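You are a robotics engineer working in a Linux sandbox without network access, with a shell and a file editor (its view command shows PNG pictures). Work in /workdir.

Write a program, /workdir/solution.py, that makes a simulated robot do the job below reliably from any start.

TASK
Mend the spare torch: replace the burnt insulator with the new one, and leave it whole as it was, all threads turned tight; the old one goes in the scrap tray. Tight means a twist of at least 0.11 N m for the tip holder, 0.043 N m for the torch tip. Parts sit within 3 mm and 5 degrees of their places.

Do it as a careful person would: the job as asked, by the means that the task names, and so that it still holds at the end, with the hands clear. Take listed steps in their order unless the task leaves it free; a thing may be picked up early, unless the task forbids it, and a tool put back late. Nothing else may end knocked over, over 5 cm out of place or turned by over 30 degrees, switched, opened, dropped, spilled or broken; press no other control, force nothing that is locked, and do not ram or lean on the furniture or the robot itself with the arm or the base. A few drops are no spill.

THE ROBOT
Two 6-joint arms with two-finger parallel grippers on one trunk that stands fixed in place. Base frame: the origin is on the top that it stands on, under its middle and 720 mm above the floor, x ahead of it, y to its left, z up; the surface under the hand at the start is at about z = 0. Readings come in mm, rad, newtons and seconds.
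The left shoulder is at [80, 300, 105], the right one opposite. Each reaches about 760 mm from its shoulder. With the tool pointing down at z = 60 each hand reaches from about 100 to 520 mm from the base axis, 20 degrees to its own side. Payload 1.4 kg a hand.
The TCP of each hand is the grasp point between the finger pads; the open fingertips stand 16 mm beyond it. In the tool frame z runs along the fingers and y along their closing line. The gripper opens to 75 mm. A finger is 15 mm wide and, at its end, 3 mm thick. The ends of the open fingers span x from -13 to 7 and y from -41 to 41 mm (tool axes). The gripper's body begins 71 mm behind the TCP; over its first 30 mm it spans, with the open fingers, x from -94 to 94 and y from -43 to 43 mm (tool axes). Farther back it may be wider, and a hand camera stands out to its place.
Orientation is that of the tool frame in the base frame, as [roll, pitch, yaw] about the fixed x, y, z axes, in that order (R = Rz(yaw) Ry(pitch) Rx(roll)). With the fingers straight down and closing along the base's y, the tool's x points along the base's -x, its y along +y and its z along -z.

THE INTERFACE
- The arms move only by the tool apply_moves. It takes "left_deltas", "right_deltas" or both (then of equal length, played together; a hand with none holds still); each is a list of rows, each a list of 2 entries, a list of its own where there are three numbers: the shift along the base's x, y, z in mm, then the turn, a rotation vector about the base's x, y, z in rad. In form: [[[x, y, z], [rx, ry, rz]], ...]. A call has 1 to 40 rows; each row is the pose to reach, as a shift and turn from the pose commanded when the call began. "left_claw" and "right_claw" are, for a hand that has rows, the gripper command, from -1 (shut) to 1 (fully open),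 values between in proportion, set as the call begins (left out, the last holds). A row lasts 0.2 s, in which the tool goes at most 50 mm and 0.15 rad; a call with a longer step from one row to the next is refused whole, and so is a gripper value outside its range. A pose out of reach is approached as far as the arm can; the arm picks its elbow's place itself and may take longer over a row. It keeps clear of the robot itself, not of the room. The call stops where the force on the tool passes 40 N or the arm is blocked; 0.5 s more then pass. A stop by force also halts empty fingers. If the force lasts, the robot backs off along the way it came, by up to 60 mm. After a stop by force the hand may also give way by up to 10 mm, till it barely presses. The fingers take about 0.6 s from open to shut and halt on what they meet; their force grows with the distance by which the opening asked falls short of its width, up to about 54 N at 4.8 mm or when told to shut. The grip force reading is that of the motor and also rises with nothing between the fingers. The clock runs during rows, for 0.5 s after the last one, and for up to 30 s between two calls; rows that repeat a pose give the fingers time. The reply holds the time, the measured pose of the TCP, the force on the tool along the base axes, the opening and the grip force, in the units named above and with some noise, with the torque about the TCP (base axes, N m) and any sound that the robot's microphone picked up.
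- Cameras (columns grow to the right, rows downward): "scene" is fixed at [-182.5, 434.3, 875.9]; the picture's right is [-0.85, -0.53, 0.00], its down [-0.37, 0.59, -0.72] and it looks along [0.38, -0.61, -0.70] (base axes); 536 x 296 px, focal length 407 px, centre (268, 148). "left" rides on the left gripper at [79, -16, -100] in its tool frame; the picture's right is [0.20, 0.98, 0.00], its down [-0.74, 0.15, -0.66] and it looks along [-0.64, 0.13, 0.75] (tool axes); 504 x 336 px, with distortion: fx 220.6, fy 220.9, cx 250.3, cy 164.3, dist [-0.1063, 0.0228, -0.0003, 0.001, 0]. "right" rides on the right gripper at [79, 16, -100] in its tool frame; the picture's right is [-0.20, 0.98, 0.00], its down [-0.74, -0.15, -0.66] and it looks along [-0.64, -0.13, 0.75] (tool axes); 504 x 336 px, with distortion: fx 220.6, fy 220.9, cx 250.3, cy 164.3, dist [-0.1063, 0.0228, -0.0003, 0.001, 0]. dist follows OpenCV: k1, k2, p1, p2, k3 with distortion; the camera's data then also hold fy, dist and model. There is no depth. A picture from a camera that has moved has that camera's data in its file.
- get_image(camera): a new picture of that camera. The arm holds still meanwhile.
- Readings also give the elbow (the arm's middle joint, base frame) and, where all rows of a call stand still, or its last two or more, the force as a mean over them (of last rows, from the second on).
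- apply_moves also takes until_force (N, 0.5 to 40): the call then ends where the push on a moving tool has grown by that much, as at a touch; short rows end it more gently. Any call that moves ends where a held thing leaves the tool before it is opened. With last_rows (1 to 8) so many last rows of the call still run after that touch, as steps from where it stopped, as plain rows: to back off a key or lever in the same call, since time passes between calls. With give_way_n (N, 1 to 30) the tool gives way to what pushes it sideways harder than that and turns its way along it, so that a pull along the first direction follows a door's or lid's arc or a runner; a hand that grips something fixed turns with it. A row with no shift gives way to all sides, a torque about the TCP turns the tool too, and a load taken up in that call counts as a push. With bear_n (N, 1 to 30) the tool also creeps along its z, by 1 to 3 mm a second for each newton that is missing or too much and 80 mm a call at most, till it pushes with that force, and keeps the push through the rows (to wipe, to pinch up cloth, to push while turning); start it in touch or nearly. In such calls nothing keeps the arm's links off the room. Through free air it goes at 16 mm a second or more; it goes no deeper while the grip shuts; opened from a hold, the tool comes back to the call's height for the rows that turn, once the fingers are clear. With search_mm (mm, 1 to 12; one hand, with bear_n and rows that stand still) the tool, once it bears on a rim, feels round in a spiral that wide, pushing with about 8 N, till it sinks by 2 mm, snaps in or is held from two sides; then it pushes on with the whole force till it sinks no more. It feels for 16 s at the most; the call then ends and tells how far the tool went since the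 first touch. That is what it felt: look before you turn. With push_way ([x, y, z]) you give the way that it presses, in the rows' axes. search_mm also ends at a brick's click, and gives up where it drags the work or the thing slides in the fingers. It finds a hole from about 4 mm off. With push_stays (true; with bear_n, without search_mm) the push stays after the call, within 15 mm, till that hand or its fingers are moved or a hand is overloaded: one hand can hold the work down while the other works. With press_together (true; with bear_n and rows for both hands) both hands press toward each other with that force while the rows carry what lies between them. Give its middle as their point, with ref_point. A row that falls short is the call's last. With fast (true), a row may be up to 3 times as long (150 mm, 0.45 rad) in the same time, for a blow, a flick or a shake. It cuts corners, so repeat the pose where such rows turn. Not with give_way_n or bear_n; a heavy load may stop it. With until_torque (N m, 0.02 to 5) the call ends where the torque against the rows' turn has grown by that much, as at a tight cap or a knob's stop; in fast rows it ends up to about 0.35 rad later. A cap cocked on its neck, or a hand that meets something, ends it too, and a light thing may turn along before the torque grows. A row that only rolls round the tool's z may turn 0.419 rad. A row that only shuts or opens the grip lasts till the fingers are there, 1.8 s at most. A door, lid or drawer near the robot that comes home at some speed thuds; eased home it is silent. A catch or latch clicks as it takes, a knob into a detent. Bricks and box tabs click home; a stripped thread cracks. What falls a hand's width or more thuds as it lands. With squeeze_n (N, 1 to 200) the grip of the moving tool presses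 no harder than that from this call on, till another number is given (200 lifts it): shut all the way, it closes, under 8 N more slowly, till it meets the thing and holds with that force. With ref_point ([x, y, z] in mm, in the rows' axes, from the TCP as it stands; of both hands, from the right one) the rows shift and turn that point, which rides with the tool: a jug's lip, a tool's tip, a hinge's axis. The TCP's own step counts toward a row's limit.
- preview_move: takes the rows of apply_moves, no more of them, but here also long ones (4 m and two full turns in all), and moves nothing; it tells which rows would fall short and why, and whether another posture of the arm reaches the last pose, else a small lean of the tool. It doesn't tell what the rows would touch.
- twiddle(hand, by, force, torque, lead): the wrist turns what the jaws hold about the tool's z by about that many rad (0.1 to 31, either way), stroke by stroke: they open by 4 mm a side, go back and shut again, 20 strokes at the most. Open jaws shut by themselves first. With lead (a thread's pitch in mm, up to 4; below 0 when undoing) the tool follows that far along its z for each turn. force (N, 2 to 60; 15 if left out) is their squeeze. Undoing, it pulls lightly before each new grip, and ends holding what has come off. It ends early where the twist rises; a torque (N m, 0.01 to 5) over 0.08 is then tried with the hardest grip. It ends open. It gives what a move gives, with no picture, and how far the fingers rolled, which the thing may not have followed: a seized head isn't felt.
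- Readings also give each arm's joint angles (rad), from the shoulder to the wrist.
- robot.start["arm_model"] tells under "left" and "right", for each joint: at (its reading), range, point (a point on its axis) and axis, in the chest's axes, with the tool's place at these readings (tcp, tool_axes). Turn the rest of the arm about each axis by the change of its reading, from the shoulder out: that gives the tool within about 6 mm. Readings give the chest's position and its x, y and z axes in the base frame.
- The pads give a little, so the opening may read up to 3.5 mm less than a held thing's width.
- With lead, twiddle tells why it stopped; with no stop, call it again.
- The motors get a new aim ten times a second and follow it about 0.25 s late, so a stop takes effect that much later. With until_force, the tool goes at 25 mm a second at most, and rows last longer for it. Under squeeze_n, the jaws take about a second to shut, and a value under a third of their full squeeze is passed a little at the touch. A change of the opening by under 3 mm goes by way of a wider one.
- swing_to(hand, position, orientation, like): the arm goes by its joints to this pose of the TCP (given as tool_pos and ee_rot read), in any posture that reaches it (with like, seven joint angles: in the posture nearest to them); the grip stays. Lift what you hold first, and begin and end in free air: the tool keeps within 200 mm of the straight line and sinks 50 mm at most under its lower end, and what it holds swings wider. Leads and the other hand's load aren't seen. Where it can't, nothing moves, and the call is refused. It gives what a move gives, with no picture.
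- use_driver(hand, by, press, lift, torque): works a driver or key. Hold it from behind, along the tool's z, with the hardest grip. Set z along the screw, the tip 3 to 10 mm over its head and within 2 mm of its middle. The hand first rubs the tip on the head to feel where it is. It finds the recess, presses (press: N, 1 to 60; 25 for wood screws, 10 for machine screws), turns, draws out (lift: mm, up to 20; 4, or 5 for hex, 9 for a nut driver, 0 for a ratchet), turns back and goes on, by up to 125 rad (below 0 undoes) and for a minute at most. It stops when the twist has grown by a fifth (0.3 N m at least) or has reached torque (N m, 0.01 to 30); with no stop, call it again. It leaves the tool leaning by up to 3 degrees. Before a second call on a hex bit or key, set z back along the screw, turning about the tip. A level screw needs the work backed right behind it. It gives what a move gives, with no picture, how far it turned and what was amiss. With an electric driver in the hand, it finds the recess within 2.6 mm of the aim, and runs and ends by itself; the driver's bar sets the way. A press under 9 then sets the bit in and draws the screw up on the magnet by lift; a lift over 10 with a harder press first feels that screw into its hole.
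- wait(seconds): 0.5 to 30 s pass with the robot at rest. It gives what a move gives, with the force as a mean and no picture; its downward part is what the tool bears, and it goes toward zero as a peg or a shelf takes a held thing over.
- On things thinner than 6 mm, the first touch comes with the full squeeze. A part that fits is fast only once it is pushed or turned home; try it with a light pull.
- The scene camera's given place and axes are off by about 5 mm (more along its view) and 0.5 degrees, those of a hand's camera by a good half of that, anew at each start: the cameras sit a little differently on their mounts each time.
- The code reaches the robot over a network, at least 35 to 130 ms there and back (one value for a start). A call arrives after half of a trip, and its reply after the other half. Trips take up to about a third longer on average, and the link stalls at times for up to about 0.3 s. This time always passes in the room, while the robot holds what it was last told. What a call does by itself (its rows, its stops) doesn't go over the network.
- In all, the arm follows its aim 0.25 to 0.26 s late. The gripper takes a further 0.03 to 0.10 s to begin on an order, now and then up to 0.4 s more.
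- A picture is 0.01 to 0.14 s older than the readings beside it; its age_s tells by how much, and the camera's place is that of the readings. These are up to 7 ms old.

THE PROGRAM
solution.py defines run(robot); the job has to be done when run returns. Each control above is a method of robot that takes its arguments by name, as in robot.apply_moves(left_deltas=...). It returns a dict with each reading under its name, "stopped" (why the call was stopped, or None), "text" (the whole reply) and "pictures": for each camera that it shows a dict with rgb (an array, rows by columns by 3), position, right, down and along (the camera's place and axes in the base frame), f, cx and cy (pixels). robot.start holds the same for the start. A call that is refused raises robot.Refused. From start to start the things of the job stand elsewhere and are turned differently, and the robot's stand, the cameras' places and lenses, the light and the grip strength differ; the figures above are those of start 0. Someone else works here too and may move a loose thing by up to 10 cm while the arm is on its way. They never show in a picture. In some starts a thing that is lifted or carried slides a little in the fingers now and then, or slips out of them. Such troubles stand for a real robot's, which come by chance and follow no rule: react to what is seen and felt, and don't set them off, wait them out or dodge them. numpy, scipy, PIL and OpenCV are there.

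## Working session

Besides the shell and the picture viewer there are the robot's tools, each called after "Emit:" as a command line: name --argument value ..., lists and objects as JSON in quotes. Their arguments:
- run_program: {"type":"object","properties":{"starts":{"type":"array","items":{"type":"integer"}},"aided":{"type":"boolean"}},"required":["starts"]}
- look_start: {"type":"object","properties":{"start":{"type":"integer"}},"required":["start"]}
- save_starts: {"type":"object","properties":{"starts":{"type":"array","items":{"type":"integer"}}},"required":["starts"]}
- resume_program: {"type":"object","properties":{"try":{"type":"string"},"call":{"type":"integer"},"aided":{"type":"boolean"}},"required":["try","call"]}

Start 0 reads:
clock: 0.0
left_tool_pos: [397.3, 293.4, 122.2]
left_ee_rot: [-3.128, -0.005, -3.141]
left_contact_force: [-0.5, -0.1, 0.1]
left_moment: [-0.02, -0.02, -0.02]
left_opening: 74.9
left_grasp_force: 0.1
left_joint angles: [0.012, 0.433, 0.0, 1.307, 1.405, 1.557, 0.012]
left_elbow: [190.8, 298.0, 344.9]
right_tool_pos: [396.1, -295.4, 126.3]
right_ee_rot: [3.131, -0.011, -3.126]
right_contact_force: [0.2, 0.4, -0.6]
right_moment: [0.0, -0.03, -0.03]
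right_opening: 74.9
right_grasp_force: 0.0
right_joint angles: [0.009, 0.436, 0.0, 1.288, 1.429, 1.56, -0.007]
right_elbow: [192.1, -299.0, 344.0]
chest position: [-0.1, -0.0, 104.9]
chest axes: [[1.0, 0.0, 0.0], [0.0, 1.0, 0.0], [0.0, 0.0, 1.0]]
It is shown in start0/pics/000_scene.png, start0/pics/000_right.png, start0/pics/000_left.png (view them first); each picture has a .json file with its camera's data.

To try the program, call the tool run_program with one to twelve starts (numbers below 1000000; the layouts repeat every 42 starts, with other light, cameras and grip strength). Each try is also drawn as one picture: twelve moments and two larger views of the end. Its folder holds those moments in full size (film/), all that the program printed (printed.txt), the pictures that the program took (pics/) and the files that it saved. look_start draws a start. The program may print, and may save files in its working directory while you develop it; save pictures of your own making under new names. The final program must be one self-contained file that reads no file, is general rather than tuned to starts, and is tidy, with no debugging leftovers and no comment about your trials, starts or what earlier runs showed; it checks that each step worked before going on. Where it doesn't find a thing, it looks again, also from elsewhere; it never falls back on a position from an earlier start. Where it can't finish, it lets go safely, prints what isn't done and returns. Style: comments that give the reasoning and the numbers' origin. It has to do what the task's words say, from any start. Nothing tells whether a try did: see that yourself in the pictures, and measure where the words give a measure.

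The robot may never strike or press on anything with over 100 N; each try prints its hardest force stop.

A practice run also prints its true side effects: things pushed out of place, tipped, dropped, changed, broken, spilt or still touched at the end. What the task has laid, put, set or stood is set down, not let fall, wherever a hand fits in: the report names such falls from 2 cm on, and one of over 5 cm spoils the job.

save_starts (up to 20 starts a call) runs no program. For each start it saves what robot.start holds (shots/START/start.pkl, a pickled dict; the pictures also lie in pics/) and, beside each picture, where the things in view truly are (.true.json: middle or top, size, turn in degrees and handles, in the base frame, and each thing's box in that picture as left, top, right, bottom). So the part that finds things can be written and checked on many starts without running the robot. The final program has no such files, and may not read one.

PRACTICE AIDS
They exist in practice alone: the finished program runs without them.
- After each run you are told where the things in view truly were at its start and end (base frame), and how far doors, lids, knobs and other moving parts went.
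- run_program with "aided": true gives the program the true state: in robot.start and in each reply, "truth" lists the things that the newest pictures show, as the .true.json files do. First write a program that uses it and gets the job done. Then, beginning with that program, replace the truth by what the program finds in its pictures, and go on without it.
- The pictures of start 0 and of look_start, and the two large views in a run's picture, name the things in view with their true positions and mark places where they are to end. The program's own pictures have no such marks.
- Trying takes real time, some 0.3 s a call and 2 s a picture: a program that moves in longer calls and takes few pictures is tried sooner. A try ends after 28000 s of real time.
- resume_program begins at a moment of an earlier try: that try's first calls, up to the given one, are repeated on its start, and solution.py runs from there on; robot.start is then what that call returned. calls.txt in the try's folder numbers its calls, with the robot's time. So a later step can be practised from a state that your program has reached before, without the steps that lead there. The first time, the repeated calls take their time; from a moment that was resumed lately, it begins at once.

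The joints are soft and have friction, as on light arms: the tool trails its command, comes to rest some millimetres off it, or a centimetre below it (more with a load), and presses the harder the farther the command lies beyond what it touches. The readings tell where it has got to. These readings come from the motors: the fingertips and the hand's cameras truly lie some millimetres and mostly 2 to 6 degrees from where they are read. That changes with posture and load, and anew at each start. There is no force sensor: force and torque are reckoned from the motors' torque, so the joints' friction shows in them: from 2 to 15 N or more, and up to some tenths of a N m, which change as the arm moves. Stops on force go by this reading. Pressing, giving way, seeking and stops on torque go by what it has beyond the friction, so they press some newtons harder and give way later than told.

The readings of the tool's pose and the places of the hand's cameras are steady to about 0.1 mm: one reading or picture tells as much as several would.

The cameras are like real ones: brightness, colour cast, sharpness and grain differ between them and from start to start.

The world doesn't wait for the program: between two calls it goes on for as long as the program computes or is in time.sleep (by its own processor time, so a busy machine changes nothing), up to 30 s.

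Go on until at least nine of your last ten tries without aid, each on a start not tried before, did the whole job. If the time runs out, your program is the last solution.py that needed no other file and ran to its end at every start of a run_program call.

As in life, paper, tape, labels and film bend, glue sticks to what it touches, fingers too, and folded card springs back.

```bash
cd /workdir; ls -laR . | head -50; cat start0/pics/*.json; nproc; free -g; python3 -c "import cv2, scipy, numpy; print(cv2.__version__, scipy.__version__, numpy.__version__)"; pip list 2>/dev/null
```

```text
.:
total 16
drwxr-xr-x  4 agent agent 4096 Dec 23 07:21 .
drwxr-xr-x 22 root  root  4096 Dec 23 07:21 ..
drwxr-xr-x  2 agent agent 4096 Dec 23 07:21 pics
drwxr-xr-x  3 agent agent 4096 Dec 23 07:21 start0

./pics:
total 8
drwxr-xr-x 2 agent agent 4096 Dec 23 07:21 .
drwxr-xr-x 4 agent agent 4096 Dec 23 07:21 ..

./start0:
total 12
drwxr-xr-x 3 agent agent 4096 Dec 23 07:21 .
drwxr-xr-x 4 agent agent 4096 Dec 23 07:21 ..
drwxr-xr-x 2 agent agent 4096 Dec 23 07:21 pics

./start0/pics:
total 664
drwxr-xr-x 2 agent agent   4096 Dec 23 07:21 .
drwxr-xr-x 3 agent agent   4096 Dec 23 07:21 ..
-rw-r--r-- 1 agent agent    273 Jan  1  1970 000_left.json
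-rw-r--r-- 1 agent agent 204339 Jan  1  1970 000_left.png
-rw-r--r-- 1 agent agent    273 Jan  1  1970 000_right.json
-rw-r--r-- 1 agent agent 191593 Jan  1  1970 000_right.png
-rw-r--r-- 1 agent agent    196 Jan  1  1970 000_scene.json
-rw-r--r-- 1 agent agent 261155 Jan  1  1970 000_scene.png
{"position": [318.7, 278.3, 222.2], "right": [-0.2038, 0.979, -0.0119], "down": [0.7416, 0.1623, 0.6509], "along": [0.6391, 0.1238, -0.7591], "f": 220.6, "cx": 250.3, "cy": 164.3, "fy": 220.9, "dist": [-0.1063, 0.0228, -0.0003, 0.001, 0], "model": "radial", "age_s": 0.029}{"position": [318.5, -281.6, 227.9], "right": [0.1873, 0.9823, 0.009], "down": [0.7485, -0.1487, 0.6464], "along": [0.6363, -0.1143, -0.763], "f": 220.6, "cx": 250.3, "cy": 164.3, "fy": 220.9, "dist": [-0.1063, 0.0228, -0.0003, 0.001, 0], "model": "radial", "age_s": 0.042}{"position": [-182.5, 434.3, 875.9], "right": [-0.848, -0.5301, 0.0], "down": [-0.3698, 0.5915, -0.7165], "along": [0.3798, -0.6076, -0.6976], "f": 406.6, "cx": 268.0, "cy": 148.0, "age_s": 0.017}2
               total        used        free      shared  buff/cache   available
Mem:               3           0           3           0           0           3
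Swap:              0           0           0
4.12.0 1.16.1 2.3.5
```

View /workdir/start0/pics/000_scene.png

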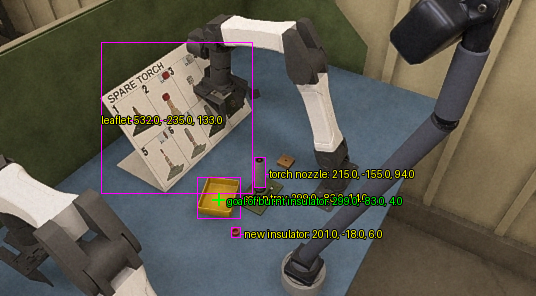

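View /workdir/start0/pics/000_right.png

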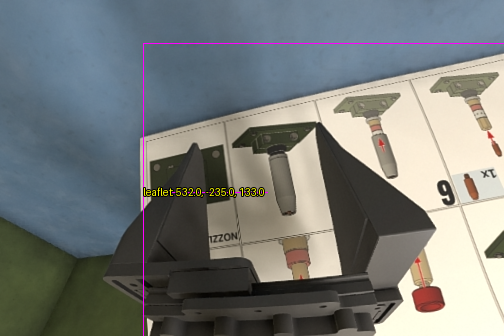

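View /workdir/start0/pics/000_left.png

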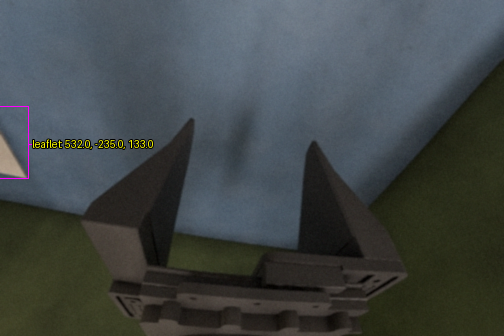

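Emit:
save_starts --starts '[0,1,2,3,4,5,6,7,8,9,10,11,12,13,14,15,16,17,18,19]'

```text
shots/0: start.pkl, pics/000_scene.true.json, pics/000_right.true.json, pics/000_left.true.json
shots/1: start.pkl, pics/000_scene.true.json, pics/000_right.true.json, pics/000_left.true.json
shots/2: start.pkl, pics/000_scene.true.json, pics/000_right.true.json, pics/000_left.true.json
shots/3: start.pkl, pics/000_scene.true.json, pics/000_right.true.json, pics/000_left.true.json
shots/4: start.pkl, pics/000_scene.true.json, pics/000_right.true.json, pics/000_left.true.json
shots/5: start.pkl, pics/000_scene.true.json, pics/000_right.true.json, pics/000_left.true.json
shots/6: start.pkl, pics/000_scene.true.json, pics/000_right.true.json, pics/000_left.true.json
shots/7: start.pkl, pics/000_scene.true.json, pics/000_right.true.json, pics/000_left.true.json
shots/8: start.pkl, pics/000_scene.true.json, pics/000_right.true.json, pics/000_left.true.json
shots/9: start.pkl, pics/000_scene.true.json, pics/000_right.true.json, pics/000_left.true.json
shots/10: start.pkl, pics/000_scene.true.json, pics/000_right.true.json, pics/000_left.true.json
shots/11: start.pkl, pics/000_scene.true.json, pics/000_right.true.json, pics/000_left.true.json
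shots/12: start.pkl, pics/000_scene.true.json, pics/000_right.true.json, pics/000_left.true.json
start 13: the simulator could not run this start; take another
shots/14: start.pkl, pics/000_scene.true.json, pics/000_right.true.json, pics/000_left.true.json
shots/15: start.pkl, pics/000_scene.true.json, pics/000_right.true.json, pics/000_left.true.json
shots/16: start.pkl, pics/000_scene.true.json, pics/000_right.true.json, pics/000_left.true.json
shots/17: start.pkl, pics/000_scene.true.json, pics/000_right.true.json, pics/000_left.true.json
shots/18: start.pkl, pics/000_scene.true.json, pics/000_right.true.json, pics/000_left.true.json
shots/19: start.pkl, pics/000_scene.true.json, pics/000_right.true.json, pics/000_left.true.json
```

Emit:
look_start --start 1

```text
clock: 0.0
left_tool_pos: [397.2, 293.9, 119.1]
left_ee_rot: [-3.131, -0.005, -3.141]
left_contact_force: [-0.3, -0.1, -0.3]
left_moment: [0.0, 0.02, 0.0]
left_opening: 75.0
left_grasp_force: 0.1
left_joint angles: [0.01, 0.433, 0.0, 1.321, 1.393, 1.56, 0.01]
left_elbow: [191.2, 299.1, 345.1]
right_tool_pos: [305.2, -294.3, 126.8]
right_ee_rot: [3.129, -0.007, 3.138]
right_contact_force: [-0.1, 0.8, 0.3]
right_moment: [-0.04, 0.0, -0.01]
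right_opening: 75.0
right_grasp_force: 0.1
right_joint angles: [0.01, 0.072, 0.0, 1.747, 1.332, 1.559, 0.016]
right_elbow: [99.0, -300.1, 368.0]
chest position: [0.1, 0.0, 105.0]
chest axes: [[1.0, 0.0, 0.0], [0.0, 1.0, 0.0], [0.0, 0.0, 1.0]]
pictures: runs/002_start1/pics/000_scene.png, runs/002_start1/pics/000_right.png, runs/002_start1/pics/000_left.png
```

```bash
cd /workdir; ls shots/0 shots/0/pics; for s in 0 1; do cat shots/$s/pics/000_scene.true.json; echo; done; python3 -c "
import pickle
d=pickle.load(open('shots/0/start.pkl','rb'))
for k,v in d.items():
    if k=='pictures':
        for c,p in v.items(): print(c,{a:(b if a!='rgb' else b.shape) for a,b in p.items()})
    else: print(k,repr(v))
"
```

```text
shots/0:
pics
start.pkl

shots/0/pics:
000_left.json
000_left.png
000_left.true.json
000_right.json
000_right.png
000_right.true.json
000_scene.json
000_scene.png
000_scene.true.json
{"time_s": 0.0, "things": [{"name": "new insulator", "centre": [201.0, -18.0, 6.0], "size": [21.0, 21.0, 12.0], "yaw": 84.0, "tilt": 0, "foot_top_z": [0.0, 12.0], "box": [231, 227, 240, 237]}, {"name": "torch nozzle", "centre": [215.0, -155.0, 94.0], "size": [29.0, 29.0, 88.0], "yaw": -90.0, "tilt": 0, "foot_top_z": [50.0, 138.0], "box": [254, 157, 265, 187]}, {"name": "scrap tray", "top": [299.0, -83.0, 4.0], "size": [104.0, 84.0], "yaw": -68.0}, {"name": "leaflet", "centre": [532.0, -235.0, 133.0], "size": [420.0, 193.0, 265.0], "yaw": -91.0, "tilt": 0, "foot_top_z": [0.0, 265.0], "box": [101, 42, 252, 193]}, {"name": "scrap tray", "centre": [299.0, -83.0, 14.0], "size": [110.0, 90.0, 28.0], "yaw": -68.0, "tilt": 0, "foot_top_z": [0.0, 28.0], "box": [197, 177, 240, 218]}]}
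{"time_s": 0.0, "things": [{"name": "new insulator", "centre": [131.0, -25.0, 6.0], "size": [21.0, 21.0, 12.0], "yaw": 23.0, "tilt": 0, "foot_top_z": [0.0, 12.0], "box": [294, 199, 303, 209]}, {"name": "torch nozzle", "centre": [215.0, -55.0, 94.0], "size": [29.0, 29.0, 88.0], "yaw": -90.0, "tilt": 0, "foot_top_z": [50.0, 138.0], "box": [264, 145, 277, 179]}, {"name": "scrap tray", "top": [192.0, 93.0, 4.0], "size": [104.0, 84.0], "yaw": -9.0}, {"name": "leaflet", "centre": [500.0, -84.0, 133.0], "size": [420.0, 193.0, 265.0], "yaw": -105.0, "tilt": 0, "foot_top_z": [0.0, 265.0], "box": [65, 27, 250, 219]}, {"name": "scrap tray", "centre": [192.0, 93.0, 14.0], "size": [110.0, 90.0, 28.0], "yaw": -9.0, "tilt": 0, "foot_top_z": [0.0, 28.0], "box": [242, 207, 287, 261]}]}
stopped None
text 'clock: 0.0\nleft_tool_pos: [397.3, 293.4, 122.2]\nleft_ee_rot: [-3.128, -0.005, -3.141]\nleft_contact_force: [-0.5, -0.1, 0.1]\nleft_moment: [-0.02, -0.02, -0.02]\nleft_opening: 74.9\nleft_grasp_force: 0.1\nleft_joint angles: [0.012, 0.433, 0.0, 1.307, 1.405, 1.557, 0.012]\nleft_elbow: [190.8, 298.0, 344.9]\nright_tool_pos: [396.1, -295.4, 126.3]\nright_ee_rot: [3.131, -0.011, -3.126]\nright_contact_force: [0.2, 0.4, -0.6]\nright_moment: [0.0, -0.03, -0.03]\nright_opening: 74.9\nright_grasp_force: 0.0\nright_joint angles: [0.009, 0.436, 0.0, 1.288, 1.429, 1.56, -0.007]\nright_elbow: [192.1, -299.0, 344.0]\nchest position: [-0.1, -0.0, 104.9]\nchest axes: [[1.0, 0.0, 0.0], [0.0, 1.0, 0.0], [0.0, 0.0, 1.0]]'
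clock 0.0
left_tool_pos [397.3, 293.4, 122.2]
left_ee_rot [-3.128, -0.005, -3.141]
left_contact_force [-0.5, -0.1, 0.1]
left_moment [-0.02, -0.02, -0.02]
left_opening 74.9
left_grasp_force 0.1
left_joint angles [0.012, 0.433, 0.0, 1.307, 1.405, 1.557, 0.012]
left_elbow [190.8, 298.0, 344.9]
right_tool_pos [396.1, -295.4, 126.3]
right_ee_rot [3.131, -0.011, -3.126]
right_contact_force [0.2, 0.4, -0.6]
right_moment [0.0, -0.03, -0.03]
right_opening 74.9
right_grasp_force 0.0
right_joint angles [0.009, 0.436, 0.0, 1.288, 1.429, 1.56, -0.007]
right_elbow [192.1, -299.0, 344.0]
chest position [-0.1, -0.0, 104.9]
chest axes [[1.0, 0.0, 0.0], [0.0, 1.0, 0.0], [0.0, 0.0, 1.0]]
scene {'position': array([-182.5,  434.3,  875.9]), 'right': array([-0.848 , -0.5301,  0.    ]), 'down': array([-0.3698,  0.5915, -0.7165]), 'along': array([ 0.3798, -0.6076, -0.6976]), 'f': 406.6, 'cx': 268.0, 'cy': 148.0, 'age_s': 0.017, 'rgb': (296, 536, 3)}
right {'position': array([ 318.5, -281.6,  227.9]), 'right': array([0.1873, 0.9823, 0.009 ]), 'down': array([ 0.7485, -0.1487,  0.6464]), 'along': array([ 0.6363, -0.1143, -0.763 ]), 'f': 220.6, 'cx': 250.3, 'cy': 164.3, 'fy': 220.9, 'dist': array([-0.1063,  0.0228, -0.0003,  0.001 ,  0.    ]), 'model': 'radial', 'age_s': 0.042, 'rgb': (336, 504, 3)}
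left {'position': array([318.7, 278.3, 222.2]), 'right': array([-0.2038,  0.979 , -0.0119]), 'down': array([0.7416, 0.1623, 0.6509]), 'along': array([ 0.6391,  0.1238, -0.7591]), 'f': 220.6, 'cx': 250.3, 'cy': 164.3, 'fy': 220.9, 'dist': array([-0.1063,  0.0228, -0.0003,  0.001 ,  0.    ]), 'model': 'radial', 'age_s': 0.029, 'rgb': (336, 504, 3)}
arm_model {'left': {'at': [0.01134, 0.43337, 0.0, 1.30743, 1.40569, 1.55683, 0.01187], 'range': [[-2.58309, 3.01942], [-1.53589, 2.05949], [0.0, 0.0], [0.03491, 3.05433], [-1.53589, 1.53589], [0.03491, 3.10669], [-2.05949, 2.05949]], 'point': [[60.0, 300.0, -40.9], [80.0, 299.7, 0.0], [80.0, 299.7, 0.0], [190.8, 298.5, 239.6], [442.4, 295.6, 257.3], [481.6, 295.2, 183.2], [441.9, 295.1, 148.1]], 'axis': [[0.0, 0.0, -1.0], [0.0114, 0.9999, 0.0], [0.0, 0.0, 0.0], [0.0114, 0.9999, 0.0], [0.0114, 0.9999, 0.0], [0.9999, -0.0114, -0.0048], [0.005, 0.0139, 0.9999]], 'slides': [False, False, False, False, False, False, False], 'tcp': [397.3, 293.3, 17.3], 'tool_axes': [[-1.0, -0.0005, 0.005], [-0.0006, 0.9999, -0.0139], [-0.005, -0.0139, -0.9999]]}, 'right': {'at': [0.00908, 0.43651, 0.0, 1.28735, 1.42873, 1.56032, -0.00628], 'range': [[-2.58309, 3.01942], [-1.53589, 2.05949], [0.0, 0.0], [0.03491, 3.05433], [-1.53589, 1.53589], [0.03491, 3.10669], [-2.05949, 2.05949]], 'point': [[60.0, -300.0, -40.9], [80.0, -299.8, 0.0], [80.0, -299.8, 0.0], [191.6, -298.8, 239.3], [442.9, -296.5, 261.2], [481.6, -296.1, 186.7], [441.7, -296.1, 151.9]], 'axis': [[0.0, 0.0, 1.0], [-0.0091, 1.0, 0.0], [0.0, 0.0, 0.0], [-0.0091, 1.0, 0.0], [-0.0091, 1.0, 0.0], [-0.9999, -0.0091, 0.0112], [-0.0113, 0.0105, -0.9999]], 'slides': [False, False, False, False, False, False, False], 'tcp': [396.2, -295.4, 21.4], 'tool_axes': [[-0.9998, -0.0155, 0.0111], [-0.0153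, 0.9998, 0.0106], [-0.0113, 0.0105, -0.9999]]}}
```

```bash
cd /workdir; mkdir -p my; python3 -c "
import pickle,cv2,numpy as np,glob
ims=[]
for s in [0,1,2,3,4,5,6,7,8,9,10,11]:
    d=pickle.load(open(f'shots/{s}/start.pkl','rb'))
    im=d['pictures']['scene']['rgb'][:,:,::-1].copy()
    cv2.putText(im,str(s),(5,20),0,0.7,(255,255,255),2)
    ims.append(im)
cv2.imwrite('my/m.png',np.vstack([np.hstack(ims[i:i+3]) for i in range(0,12,3)]))
"
```

```text
(no output)
```

View /workdir/my/m.png

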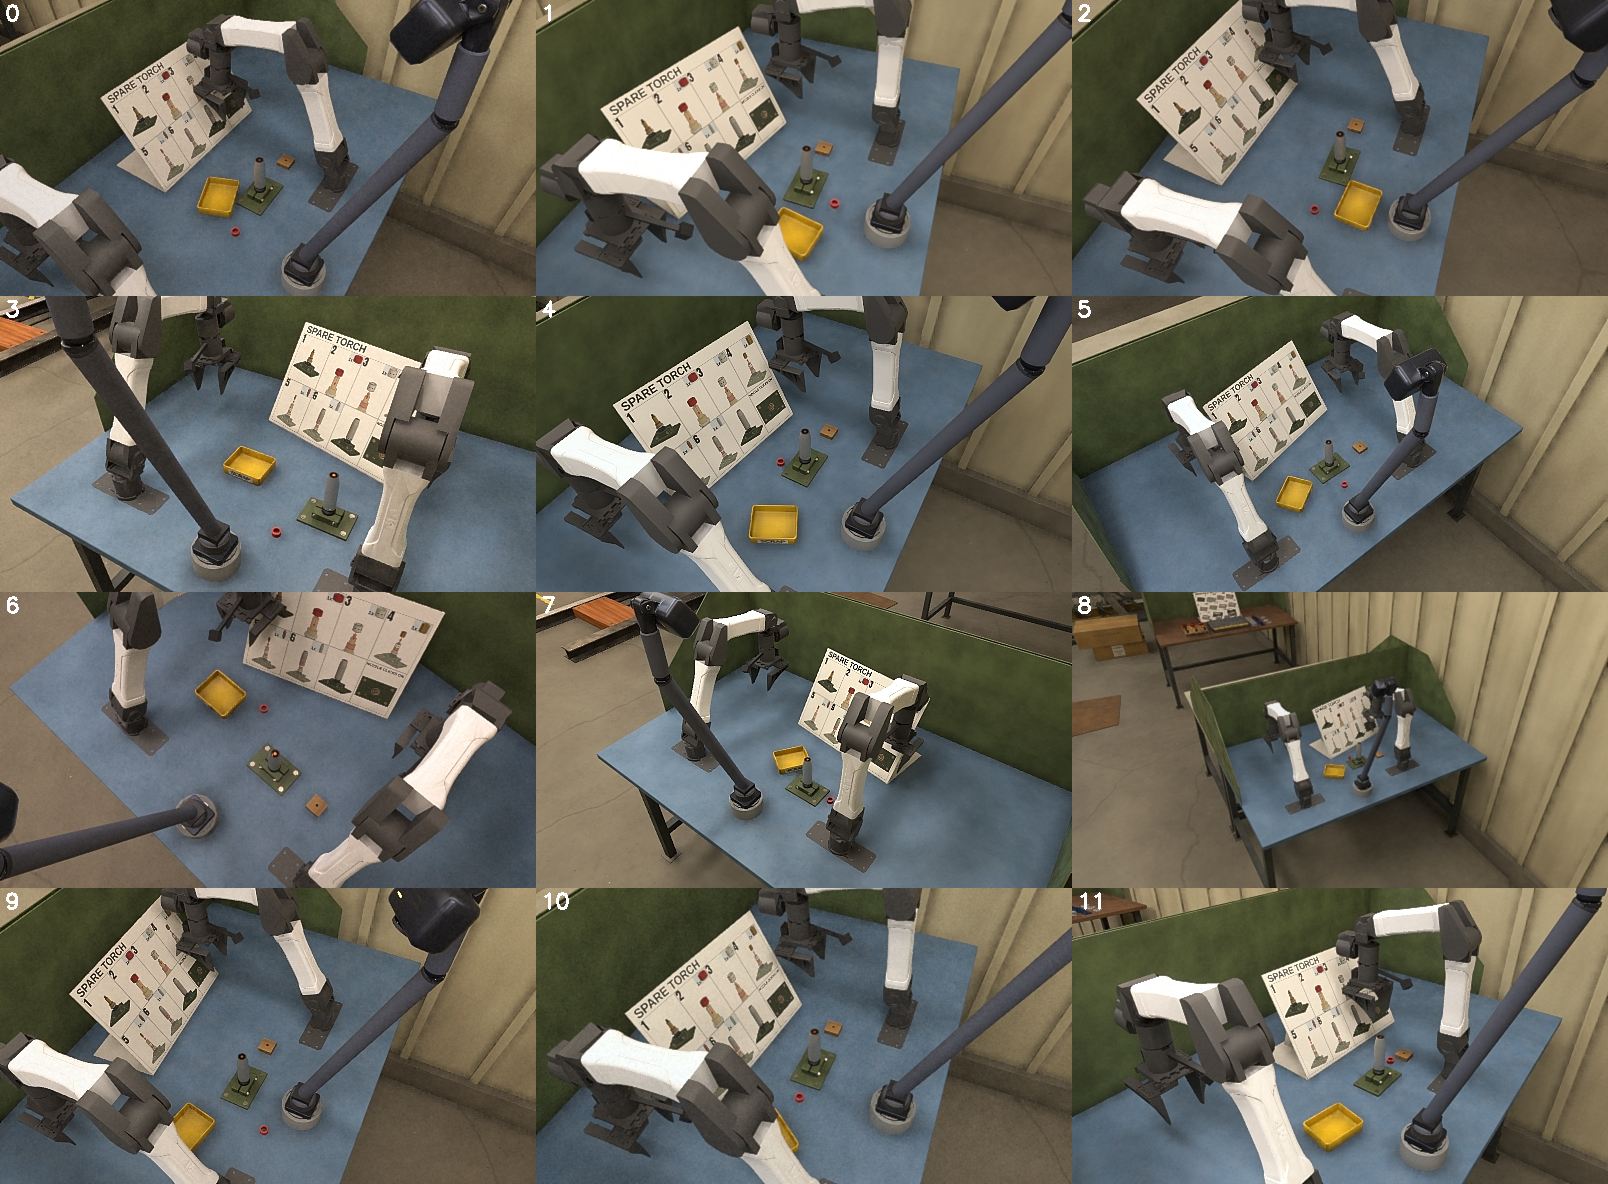

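Emit:
save_starts --starts '[20,21,22,23,24,25,26,27,28,29,30,31,32,33,34,35,36,37,38,39]'

```text
shots/20: start.pkl, pics/000_scene.true.json, pics/000_right.true.json, pics/000_left.true.json
shots/21: start.pkl, pics/000_scene.true.json, pics/000_right.true.json, pics/000_left.true.json
shots/22: start.pkl, pics/000_scene.true.json, pics/000_right.true.json, pics/000_left.true.json
shots/23: start.pkl, pics/000_scene.true.json, pics/000_right.true.json, pics/000_left.true.json
shots/24: start.pkl, pics/000_scene.true.json, pics/000_right.true.json, pics/000_left.true.json
shots/25: start.pkl, pics/000_scene.true.json, pics/000_right.true.json, pics/000_left.true.json
shots/26: start.pkl, pics/000_scene.true.json, pics/000_right.true.json, pics/000_left.true.json
shots/27: start.pkl, pics/000_scene.true.json, pics/000_right.true.json, pics/000_left.true.json
shots/28: start.pkl, pics/000_scene.true.json, pics/000_right.true.json, pics/000_left.true.json
shots/29: start.pkl, pics/000_scene.true.json, pics/000_right.true.json, pics/000_left.true.json
shots/30: start.pkl, pics/000_scene.true.json, pics/000_right.true.json, pics/000_left.true.json
shots/31: start.pkl, pics/000_scene.true.json, pics/000_right.true.json, pics/000_left.true.json
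shots/32: start.pkl, pics/000_scene.true.json, pics/000_right.true.json, pics/000_left.true.json
shots/33: start.pkl, pics/000_scene.true.json, pics/000_right.true.json, pics/000_left.true.json
shots/34: start.pkl, pics/000_scene.true.json, pics/000_right.true.json, pics/000_left.true.json
shots/35: start.pkl, pics/000_scene.true.json, pics/000_right.true.json, pics/000_left.true.json
shots/36: start.pkl, pics/000_scene.true.json, pics/000_right.true.json, pics/000_left.true.json
shots/37: start.pkl, pics/000_scene.true.json, pics/000_right.true.json, pics/000_left.true.json
shots/38: start.pkl, pics/000_scene.true.json, pics/000_right.true.json, pics/000_left.true.json
shots/39: start.pkl, pics/000_scene.true.json, pics/000_right.true.json, pics/000_left.true.json
```

Emit:
save_starts --starts '[40,41,55]'

```text
shots/40: start.pkl, pics/000_scene.true.json, pics/000_right.true.json, pics/000_left.true.json
shots/41: start.pkl, pics/000_scene.true.json, pics/000_right.true.json, pics/000_left.true.json
shots/55: start.pkl, pics/000_scene.true.json, pics/000_right.true.json, pics/000_left.true.json
```

```bash
cd /workdir; cat > my/tab.py <<'E'
import json,glob,pickle,os
for s in sorted(int(x) for x in os.listdir('shots')):
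    th={}
    for c in ['scene','left','right']:
        for t in json.load(open(f'shots/{s}/pics/000_{c}.true.json'))['things']:
            if 'centre' in t: th[t['name']]=t
    d=pickle.load(open(f'shots/{s}/start.pkl','rb'))
    print(s,' | '.join(f"{n.split()[-1][:6]} {t['centre'][0]:.0f},{t['centre'][1]:.0f},{t['centre'][2]:.0f} y{t['yaw']:.0f}" for n,t in sorted(th.items())), 'R',[round(v) for v in d['right_tool_pos']],'L',[round(v) for v in d['left_tool_pos']])
E
python3 my/tab.py
```

```text
0 leafle 532,-235,133 y-91 | insula 201,-18,6 y84 | tray 299,-83,14 y-68 | nozzle 215,-155,94 y-90 R [396, -295, 126] L [397, 293, 122]
1 leafle 500,-84,133 y-105 | insula 131,-25,6 y23 | tray 192,93,14 y-9 | nozzle 215,-55,94 y-90 R [305, -294, 127] L [397, 294, 119]
2 leafle 560,-157,133 y-96 | insula 229,47,6 y-36 | tray 128,2,14 y-94 | nozzle 215,-105,94 y-90 R [397, -294, 127] L [397, 294, 121]
3 leafle 524,-80,133 y-104 | insula 120,-74,6 y41 | tray 270,85,14 y-90 | nozzle 215,-155,94 y-90 R [306, -295, 126] L [397, 294, 119]
4 leafle 469,-65,133 y-98 | insula 277,-80,6 y145 | tray 187,93,14 y-152 | nozzle 215,-105,94 y-90 R [306, -295, 127] L [397, 294, 118]
5 leafle 483,3,133 y-75 | insula 125,-48,6 y66 | tray 195,105,14 y-56 | nozzle 215,-55,94 y-90 R [398, -294, 125] L [397, 294, 117]
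6 leafle 541,43,133 y-71 | insula 319,75,6 y-176 | tray 270,185,14 y-90 | nozzle 215,-55,94 y-90 R [398, -295, 125] L [388, 220, 133]
7 leafle 467,-100,133 y-99 | insula 171,-188,6 y-79 | tray 231,12,14 y-35 | nozzle 165,-105,94 y-90 R [306, -294, 127] L [397, 295, 119]
8 leafle 464,-162,133 y-76 | insula 275,-81,6 y-69 | tray 196,59,14 y53 | nozzle 215,-105,94 y-90 R [306, -294, 127] L [397, 293, 121]
9 leafle 516,-127,133 y-85 | insula 62,88,6 y68 | tray 228,171,14 y80 | nozzle 165,-5,94 y-90 R [399, -294, 124] L [398, 294, 117]
10 leafle 452,-51,133 y-97 | insula 211,44,6 y98 | tray 228,169,14 y145 | nozzle 215,-55,94 y-90 R [306, -294, 128] L [397, 294, 121]
11 leafle 450,-252,133 y-93 | insula 233,-248,6 y27 | tray 193,67,14 y79 | nozzle 215,-155,94 y-90 R [306, -295, 127] L [397, 294, 120]
12 leafle 548,-51,133 y-79 | insula 122,-67,6 y-69 | tray 270,135,14 y-90 | nozzle 215,-105,94 y-90 R [398, -294, 124] L [398, 294, 117]
14 leafle 564,2,133 y-83 | insula 365,25,6 y-109 | tray 192,106,14 y143 | nozzle 215,-55,94 y-90 R [395, -294, 128] L [397, 294, 130]
15 leafle 526,-167,133 y-89 | insula 189,-183,6 y88 | tray 168,105,14 y178 | nozzle 165,-105,94 y-90 R [398, -294, 125] L [398, 294, 118]
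16 leafle 474,-191,133 y-83 | tray 124,61,14 y104 | nozzle 165,-155,94 y-90 R [306, -295, 127] L [395, 294, 120]
17 leafle 433,-234,133 y-92 | insula 107,-17,6 y-11 | tray 220,135,14 y-90 | nozzle 165,-105,94 y-90 R [306, -294, 126] L [397, 294, 114]
18 leafle 449,-164,133 y-85 | insula 191,54,6 y-60 | tray 270,185,14 y-90 | nozzle 215,-55,94 y-90 R [306, -295, 127] L [397, 294, 126]
19 leafle 558,-155,133 y-91 | insula 267,142,6 y173 | tray 127,28,14 y92 | nozzle 215,-55,94 y-90 R [398, -294, 125] L [397, 294, 118]
20 leafle 543,-27,133 y-93 | insula 248,-30,6 y74 | tray 220,135,14 y-90 | nozzle 165,-105,94 y-90 R [397, -294, 127] L [398, 294, 119]
21 leafle 418,-25,133 y-92 | insula 82,114,6 y82 | tray 196,128,14 y-147 | nozzle 165,-55,94 y-90 R [306, -294, 127] L [397, 294, 113]
22 leafle 481,11,133 y-75 | insula 21,114,6 y-56 | tray 239,154,14 y-84 | nozzle 165,-5,94 y-90 R [398, -294, 125] L [398, 295, 117]
23 leafle 575,-48,133 y-82 | insula 151,-38,6 y172 | tray 230,120,14 y-77 | nozzle 215,-105,94 y-90 R [398, -294, 124] L [398, 294, 117]
24 leafle 568,-72,133 y-82 | tray 270,185,14 y-90 | nozzle 215,-55,94 y-90 R [398, -294, 125] L [398, 294, 117]
25 leafle 475,-76,133 y-71 | insula 128,-109,6 y46 | tray 156,62,14 y97 | nozzle 215,-155,94 y-90 R [397, -294, 125] L [398, 294, 119]
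26 leafle 541,-36,133 y-105 | insula 202,-84,6 y120 | tray 237,16,14 y-13 | nozzle 215,-155,94 y-90 R [387, -220, 125] L [397, 294, 117]
27 leafle 524,-18,133 y-69 | insula 218,-160,6 y168 | tray 244,151,14 y-9 | nozzle 215,-55,94 y-90 R [398, -295, 124] L [397, 294, 117]
28 leafle 534,-145,133 y-99 | insula 254,-23,6 y157 | tray 160,61,14 y-96 | nozzle 215,-155,94 y-90 R [387, -220, 127] L [397, 294, 120]
29 leafle 413,-139,133 y-80 | insula 90,67,6 y-65 | tray 189,40,14 y-23 | nozzle 115,-55,94 y-90 R [306, -295, 127] L [397, 294, 109]
30 leafle 455,-106,133 y-96 | insula 103,26,6 y78 | tray 254,94,14 y111 | nozzle 215,-105,94 y-90 R [306, -295, 126] L [398, 294, 112]
31 leafle 427,24,133 y-86 | tray 245,111,14 y-101 | nozzle 165,-5,94 y-90 R [398, -295, 125] L [306, 294, 142]
32 leafle 556,-146,133 y-93 | tray 195,103,14 y-97 | nozzle 215,-55,94 y-90 R [399, -294, 124] L [397, 293, 115]
33 leafle 526,-63,133 y-80 | insula 103,-60,6 y16 | tray 233,35,14 y-144 | nozzle 215,-105,94 y-90 R [398, -295, 126] L [398, 294, 114]
34 leafle 478,-25,133 y-80 | insula 157,-27,6 y45 | tray 244,130,14 y-43 | nozzle 215,-55,94 y-90 R [397, -295, 126] L [398, 294, 114]
35 leafle 581,-83,133 y-93 | insula 322,68,6 y118 | tray 270,185,14 y-90 | nozzle 215,-55,94 y-90 R [396, -294, 126] L [397, 294, 122]
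36 leafle 510,-123,133 y-71 | insula 97,-101,6 y41 | tray 199,57,14 y158 | nozzle 215,-105,94 y-90 R [397, -294, 125] L [398, 294, 118]
37 leafle 440,-195,133 y-97 | insula 289,83,6 y-167 | tray 270,185,14 y-90 | nozzle 215,-55,94 y-90 R [306, -295, 127] L [398, 293, 120]
38 leafle 527,-231,133 y-94 | insula 223,-1,6 y-157 | tray 168,110,14 y21 | nozzle 215,-105,94 y-90 R [396, -294, 128] L [398, 294, 126]
39 leafle 479,16,133 y-85 | insula 56,-106,6 y167 | tray 256,-19,14 y127 | nozzle 165,-105,94 y-90 R [398, -295, 125] L [398, 299, 117]
40 leafle 382,-115,133 y-95 | insula 15,91,6 y116 | tray 176,75,14 y-158 | nozzle 115,-55,94 y-90 R [378, -410, 122] L [397, 294, 113]
41 leafle 452,64,133 y-80 | insula 143,-79,6 y14 | tray 198,84,14 y125 | nozzle 215,-55,94 y-90 R [398, -295, 125] L [306, 294, 128]
55 leafle 522,-239,133 y-75 | insula 181,-76,6 y103 | tray 171,55,14 y-138 | nozzle 215,-155,94 y-90 R [397, -295, 128] L [397, 295, 120]
```

```bash
cd /workdir; cat > my/lib.py <<'E'
import numpy as np, pickle, cv2
from scipy.spatial.transform import Rotation as Rot
def rpy(v): return Rot.from_euler('xyz',v).as_matrix()
def down(yaw=0.0, pitch=0.0):
    return Rot.from_euler('z',yaw).as_matrix()@Rot.from_euler('y',pitch).as_matrix()@np.diag([-1.,1,-1])
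class Arm:
    def __init__(s,robot,side):
        s.r=robot; s.side=side; s.last=robot.start; s.n=0
    @property
    def p(s): return np.array(s.last[s.side+'_tool_pos'])
    @property
    def R(s): return rpy(s.last[s.side+'_ee_rot'])
    def show(s,tag=''):
        l=s.last; k=s.side
        print(tag,'t',l['clock'],'p',l[k+'_tool_pos'],'r',l[k+'_ee_rot'],'F',l[k+'_contact_force'],'M',l[k+'_moment'],'o',l[k+'_opening'],'g',l[k+'_grasp_force'],'q',l[k+'_joint angles'],'stop',l['stopped'],flush=True)
    def rows(s,rows,claw=None,**kw):
        a={s.side+'_deltas':[[list(map(float,d)),list(map(float,w))] for d,w in rows]}
        if claw is not None: a[s.side+'_claw']=claw
        s.last=s.r.apply_moves(**a,**kw); return s.last
    def rel(s,d,w=(0,0,0),step=30,astep=0.12,hold=0,**kw):
        d=np.array(d,float); w=np.array(w,float)
        n=max(1,int(np.ceil(max(np.linalg.norm(d)/step,np.linalg.norm(w)/astep))))
        return s.rows([(d*(i+1)/n,w*(i+1)/n) for i in range(n)]+[(d,w)]*hold,**kw)
    def go(s,p,R=None,it=1,**kw):
        for i in range(it):
            w=Rot.from_matrix(R@s.R.T).as_rotvec() if R is not None else np.zeros(3)
            s.rel(np.array(p)-s.p,w,**kw)
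    def pic(s,name,cam=None):
        r=s.r.get_image(camera=cam or s.side); s.last=r
        pickle.dump(r,open(f'{name}.pkl','wb')); return r
E
cat my/lib.py > solution.py; cat >> solution.py <<'E'
def run(robot):
    a=Arm(robot,'right')
    a.show()
    a.go([300,-294,260],down(0)); a.show()
    print(a.last['text']); print(a.last.keys(), a.last['pictures'].keys())
    a.go([330,-150,260],down(0,-0.3)); a.show()
    a.pic('a')
    a.go([330,-40,260],down(0,-0.3)); a.show()
    a.pic('b')
    a.go([260,-55,230],down(0,0)); a.show()
    a.pic('c')
    a.go([215,-55,200],down(0),it=3); a.show()
    a.pic('d')
    a.go([215,-55,170],down(0),it=3); a.show()
    a.pic('e')
    a.go([150,-100,200],down(0),it=1); a.show()
    a.pic('f')
    a.go([150,-100,200],down(np.pi/2),it=2); a.show()
    a.pic('g')
    a.go([215,-55,200],down(np.pi/2),it=2); a.show()
    a.pic('h')
    print(a.last['text'])
    print(a.last.get('truth'))
E
```

```text
(no output)
```

Emit:
run_program --starts '[1]' --aided true

```text
start 1: the program crashed; ended at 2 s after 3 calls; force stops 0; side effects: none; picture: runs/005_start1/film.png
truly, at the start (base frame, mm): new insulator middle [131.0, -25.0, 6.0], turned 23.0 degrees; torch nozzle middle [215.0, -55.0, 94.0], turned -90.0 degrees; scrap tray top [192.0, 93.0, 4.0], turned -9.0 degrees; leaflet middle [500.0, -84.0, 133.0], turned -105.0 degrees; scrap tray middle [192.0, 93.0, 14.0], turned -9.0 degrees
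truly, at the end (base frame, mm): new insulator middle [131.0, -25.0, 6.0], turned 23.0 degrees; torch nozzle middle [215.0, -55.0, 94.0], turned -90.0 degrees; scrap tray top [192.0, 93.0, 4.0], turned -9.0 degrees; leaflet middle [500.0, -84.0, 133.0], turned -105.0 degrees; scrap tray middle [192.0, 93.0, 14.0], turned -9.0 degrees
0.01] o 75.0 g 0.1 q [0.01, 0.072, 0.0, 1.747, 1.332, 1.559, 0.016] stop None
 t 1.4 p [302.5, -293.4, 174.0] r [3.13, -0.003, 3.14] F [-0.4, 0.3, -1.8] M [0.03, -0.02, 0.01] o 75.0 g 0.1 q [0.016, 0.072, 0.0, 1.557, 1.515, 1.559, 0.016] stop None
clock: 1.4
left_tool_pos: [397.3, 293.6, 119.1]
left_ee_rot: [-3.13, -0.005, -3.141]
left_contact_force: [0.2, -0.3, 0.3]
left_moment: [0.01, -0.04, 0.02]
left_opening: 75.0
left_grasp_force: 0.0
left_joint angles: [0.012, 0.433, 0.0, 1.321, 1.393, 1.559, 0.01]
left_elbow: [191.1, 298.1, 345.2]
right_tool_pos: [302.5, -293.4, 174.0]
right_ee_rot: [3.13, -0.003, 3.14]
right_contact_force: [-0.4, 0.3, -1.8]
right_moment: [0.03, -0.02, 0.01]
right_opening: 75.0
right_grasp_force: 0.1
right_joint angles: [0.016, 0.072, 0.0, 1.557, 1.515, 1.559, 0.016]
right_elbow: [98.7, -299.0, 367.9]
right hand out of reach, approached as far as the arm can: row 3 (row 3: joint 4 at its end (1 is at the shoulder); short by 29.0 mm and 0.0 rad)
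right joints allow a turn about the tool's z of: [1.92, -1.92]
chest position: [0.1, 0.0, 105.0]
chest axes: [[1.0, 0.0, 0.0], [0.0, 1.0, 0.0], [0.0, 0.0, 1.0]]
dict_keys(['stopped', 'text', 'clock', 'left_tool_pos', 'left_ee_rot', 'left_contact_force', 'left_moment', 'left_opening', 'left_grasp_force', 'left_joint angles', 'left_elbow', 'right_tool_pos', 'right_ee_rot', 'right_contact_force', 'right_moment', 'right_opening', 'right_grasp_force', 'right_joint angles', 'right_elbow', 'right hand out of reach, approached as far as the arm can', "right joints allow a turn about the tool's z of", 'chest position', 'chest axes', 'truth', 'pictures']) dict_keys([])
 t 2.2 p [305.1, -279.9, 180.6] r [3.13, 0.016, -3.132] F [-0.9, 0.0, -1.4] M [0.01, -0.01, 0.01] o 75.0 g 0.1 q [0.063, 0.072, 0.0, 1.527, 1.525, 1.559, 0.054] stop None
Traceback (most recent call last):
  File "solution.py", line 38, in run
    a.go([330,-40,260],down(0,-0.3)); a.show()
    ~~~~^^^^^^^^^^^^^^^^^^^^^^^^^^^^
  File "solution.py", line 26, in go
    w=Rot.from_matrix(R@s.R.T).as_rotvec() if R is not None else np.zeros(3)
                        ^^^
  File "solution.py", line 12, in R
    def R(s): return rpy(s.last[s.side+'_ee_rot'])
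                         ~~~~~~^^^^^^^^^^^^^^^^^^
KeyError: 'right_ee_rot'
```

```bash
cd /workdir; cat > my/kin.py <<'E'
import numpy as np, pickle
from scipy.spatial.transform import Rotation as Rot
from scipy.optimize import least_squares
class Kin:
    def __init__(s,start,side):
        m=start['arm_model'][side]; s.at=np.array(m['at']); s.rng=np.array(m['range']); s.pt=np.array(m['point'])+start['chest position']; s.ax=np.array(m['axis'])
        s.tcp=np.array(m['tcp'])+start['chest position']; s.R0=np.array(m['tool_axes']).T
        s.idx=[0,1,3,4,5,6]
    def fk(s,q,full=False):
        R=np.eye(3); t=np.zeros(3); pts=[];axs=[]
        for i in s.idx:
            pts.append(R@s.pt[i]+t); axs.append(R@s.ax[i])
            Ri=Rot.from_rotvec(s.ax[i]/np.linalg.norm(s.ax[i])*(q[i]-s.at[i])).as_matrix()
            t=t+R@(s.pt[i]-Ri@s.pt[i]); R=R@Ri
        if full: return R@s.tcp+t,R@s.R0,np.array(pts),np.array(axs)
        return R@s.tcp+t,R@s.R0
    def ik(s,p,R,q0=None):
        q=np.array(s.at if q0 is None else q0,float)
        for it in range(60):
            P,Q,pts,axs=s.fk(q,True)
            e=np.r_[p-P,200*Rot.from_matrix(R@Q.T).as_rotvec()]
            if np.abs(e).max()<0.01: break
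            J=np.vstack([np.cross(axs,P-pts).T,200*axs.T])
            d=np.linalg.solve(J.T@J+1*np.eye(6),J.T@e)
            d*=min(1,0.3/np.abs(d).max())
            q[s.idx]+=d
        m=min(min(q[i]-s.rng[i,0],s.rng[i,1]-q[i]) for i in s.idx)
        return q,np.abs(e).max(),m
def down(yaw=0.0, pitch=0.0):
    return Rot.from_euler('z',yaw).as_matrix()@Rot.from_euler('y',pitch).as_matrix()@np.diag([-1.,1,-1])
if __name__=='__main__':
    d=pickle.load(open('shots/0/start.pkl','rb'))
    k=Kin(d,'right')
    print(k.fk([0.016, 0.072, 0.0, 1.557, 1.515, 1.559, 0.016]))
    for r in range(100,600,25):
        zs=[z for z in range(0,320,4) if (lambda a:a[1]<.1 and a[2]>0)(k.ik(np.array([60+r,-300,z]),down()))]
        print(r,(min(zs),max(zs)) if zs else None)
E
python3 my/kin.py; cat runs/005_start1/calls.txt
```

```text
(array([ 302.27417069, -293.37575056,  173.69039473]), array([[-9.99977910e-01, -2.78595145e-05, -2.80514890e-03],
       [-1.42846940e-04,  9.99903541e-01,  1.18789206e-02],
       [ 2.76744370e-03,  1.18066584e-02, -9.99944485e-01]]))
100 (0, 148)
125 (0, 160)
150 (0, 168)
175 (0, 172)
200 (0, 176)
225 (0, 180)
250 (0, 176)
275 (0, 172)
300 (0, 168)
325 (0, 156)
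350 (0, 144)
375 (0, 128)
400 (0, 108)
425 (0, 84)
450 (0, 48)
475 None
500 None
525 None
550 None
575 None
1 1.4 s apply_moves
2 2.2 s apply_moves
3 2.4 s get_image
```

```bash
cd /workdir; sed -i 's/r=s.r.get_image(camera=cam or s.side); s.last=r/r=s.r.get_image(camera=cam or s.side); r["state"]={k:v for k,v in s.last.items() if k!="pictures"}/' my/lib.py
cat my/lib.py > solution.py; cat >> solution.py <<'E'
def run(robot):
    a=Arm(robot,'right')
    a.show()
    a.go([300,-294,170],down(0)); a.show()
    a.go([330,-260,270],down(0,-0.6)); a.show()
    r=a.pic('a'); print(r.keys(), r['text'])
    a.go([400,-200,290],down(0,-0.6)); a.show()
    a.pic('b')
    a.go([420,-100,290],down(0,-0.6)); a.show()
    a.pic('c')
    a.go([440,0,290],down(0,-0.6)); a.show()
    a.pic('d')
    a.go([370,-20,200],down(0,-0.6)); a.show()
    a.pic('e')
    a.go([350,-150,200],down(0,-0.6)); a.show()
    a.pic('f')
    az=np.arctan2(245,155)
    a.go([260,-55,200],down(az,-0.4)); a.show()
    a.go([215,-55,200],down(az,-0.3)); a.show()
    a.pic('g')
    a.go([215,-55,166],down(az),it=2); a.show()
    a.pic('h')
    a.go([190,-95,170],down(az),it=1); a.show()
    a.pic('i')
    a.go([170,-125,130],down(az),it=1); a.show()
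    a.pic('j')
    a.go([130,-200,130],down(az),it=1); a.show()
    a.pic('k')
    a.go([200,-180,80],down(az),it=1); a.show()
    a.pic('l')
    print(a.last['text'])
    print(a.last.get('truth'))
E
```

```text
(no output)
```

Emit:
run_program --starts '[1]' --aided true

```text
start 1: the program ran to its end; ended at 23 s after 27 calls; force stops 0; side effects: none; picture: runs/006_start1/film.png
truly, at the start (base frame, mm): new insulator middle [131.0, -25.0, 6.0], turned 23.0 degrees; torch nozzle middle [215.0, -55.0, 94.0], turned -90.0 degrees; scrap tray top [192.0, 93.0, 4.0], turned -9.0 degrees; leaflet middle [500.0, -84.0, 133.0], turned -105.0 degrees; scrap tray middle [192.0, 93.0, 14.0], turned -9.0 degrees
truly, at the end (base frame, mm): new insulator middle [131.0, -25.0, 6.0], turned 23.0 degrees; torch nozzle middle [215.0, -55.0, 94.0], turned -90.0 degrees; scrap tray top [192.0, 93.0, 4.0], turned -9.0 degrees; scrap tray middle [192.0, 93.0, 14.0], turned -9.0 degrees; leaflet middle [500.0, -84.0, 133.0], turned -105.0 degrees
0.0 q [0.848, -0.024, 0.0, 1.571, 1.183, 1.504, -0.115] stop None
 t 15.2 p [212.1, -48.9, 199.9] r [3.115, 0.312, -2.068] F [0.0, -1.7, -2.2] M [0.0, -0.02, 0.02] o 75.0 g 0.0 q [1.009, 0.003, 0.0, 1.513, 1.316, 1.525, -0.061] stop None
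 t 17.7 p [214.0, -55.7, 167.3] r [-3.133, -0.009, -2.152] F [-1.4, -1.6, -1.6] M [-0.01, -0.01, -0.02] o 75.0 g 0.0 q [1.011, 0.257, 0.0, 1.368, 1.525, 1.58, 0.021] stop None
 t 18.9 p [193.1, -90.3, 171.4] r [-3.135, -0.01, -2.135] F [1.2, 0.8, 1.2] M [0.06, -0.02, -0.02] o 75.0 g 0.1 q [1.009, 0.101, 0.0, 1.538, 1.515, 1.578, 0.002] stop None
 t 20.1 p [167.8, -130.3, 131.8] r [-3.134, -0.036, -2.133] F [-0.2, 1.3, 0.4] M [0.01, 0.01, 0.0] o 75.0 g 0.0 q [1.011, -0.07, 0.0, 1.873, 1.375, 1.578, 0.0] stop None
 t 21.6 p [136.4, -192.0, 130.0] r [3.138, 0.051, -2.136] F [-0.1, 2.3, 1.7] M [0.04, -0.01, -0.03] o 75.0 g 0.1 q [0.963, -0.417, 0.0, 2.126, 1.382, 1.566, -0.042] stop None
 t 23.1 p [195.5, -183.5, 82.2] r [3.139, -0.002, -2.143] F [-0.3, 0.7, 0.6] M [-0.03, 0.03, -0.05] o 75.0 g 0.0 q [0.766, -0.178, 0.0, 2.159, 1.164, 1.569, -0.234] stop None
clock: 23.1
left_tool_pos: [397.3, 293.7, 119.1]
left_ee_rot: [-3.13, -0.005, -3.141]
left_contact_force: [0.2, -0.6, 0.5]
left_moment: [0.0, 0.03, -0.01]
left_opening: 75.0
left_grasp_force: 0.0
left_joint angles: [0.012, 0.433, 0.0, 1.321, 1.393, 1.559, 0.01]
left_elbow: [191.1, 298.1, 345.2]
right_tool_pos: [195.5, -183.5, 82.2]
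right_ee_rot: [3.139, -0.002, -2.143]
right_contact_force: [-0.3, 0.7, 0.6]
right_moment: [-0.03, 0.03, -0.05]
right_opening: 75.0
right_grasp_force: 0.0
right_joint angles: [0.766, -0.178, 0.0, 2.159, 1.164, 1.569, -0.234]
right_elbow: [41.2, -319.1, 365.1]
right joints allow a turn about the tool's z of: [2.443, -1.92]
chest position: [0.1, 0.0, 105.0]
chest axes: [[1.0, 0.0, 0.0], [0.0, 1.0, 0.0], [0.0, 0.0, 1.0]]
[{'name': 'new insulator', 'centre': [131.0, -25.0, 6.0], 'size': [21.0, 21.0, 12.0], 'yaw': 23.0, 'tilt': 0, 'foot_top_z': [0.0, 12.0]}, {'name': 'torch nozzle', 'centre': [215.0, -55.0, 94.0], 'size': [29.0, 29.0, 88.0], 'yaw': -90.0, 'tilt': 0, 'foot_top_z': [50.0, 138.0]}, {'name': 'scrap tray', 'top': [192.0, 93.0, 4.0], 'size': [104.0, 84.0], 'yaw': -9.0}, {'name': 'scrap tray', 'centre': [192.0, 93.0, 14.0], 'size': [110.0, 90.0, 28.0], 'yaw': -9.0, 'tilt': 0, 'foot_top_z': [0.0, 28.0]}, {'name': 'leaflet', 'centre': [500.0, -84.0, 133.0], 'size': [420.0, 193.0, 265.0], 'yaw': -105.0, 'tilt': 0, 'foot_top_z': [0.0, 265.0]}]
```

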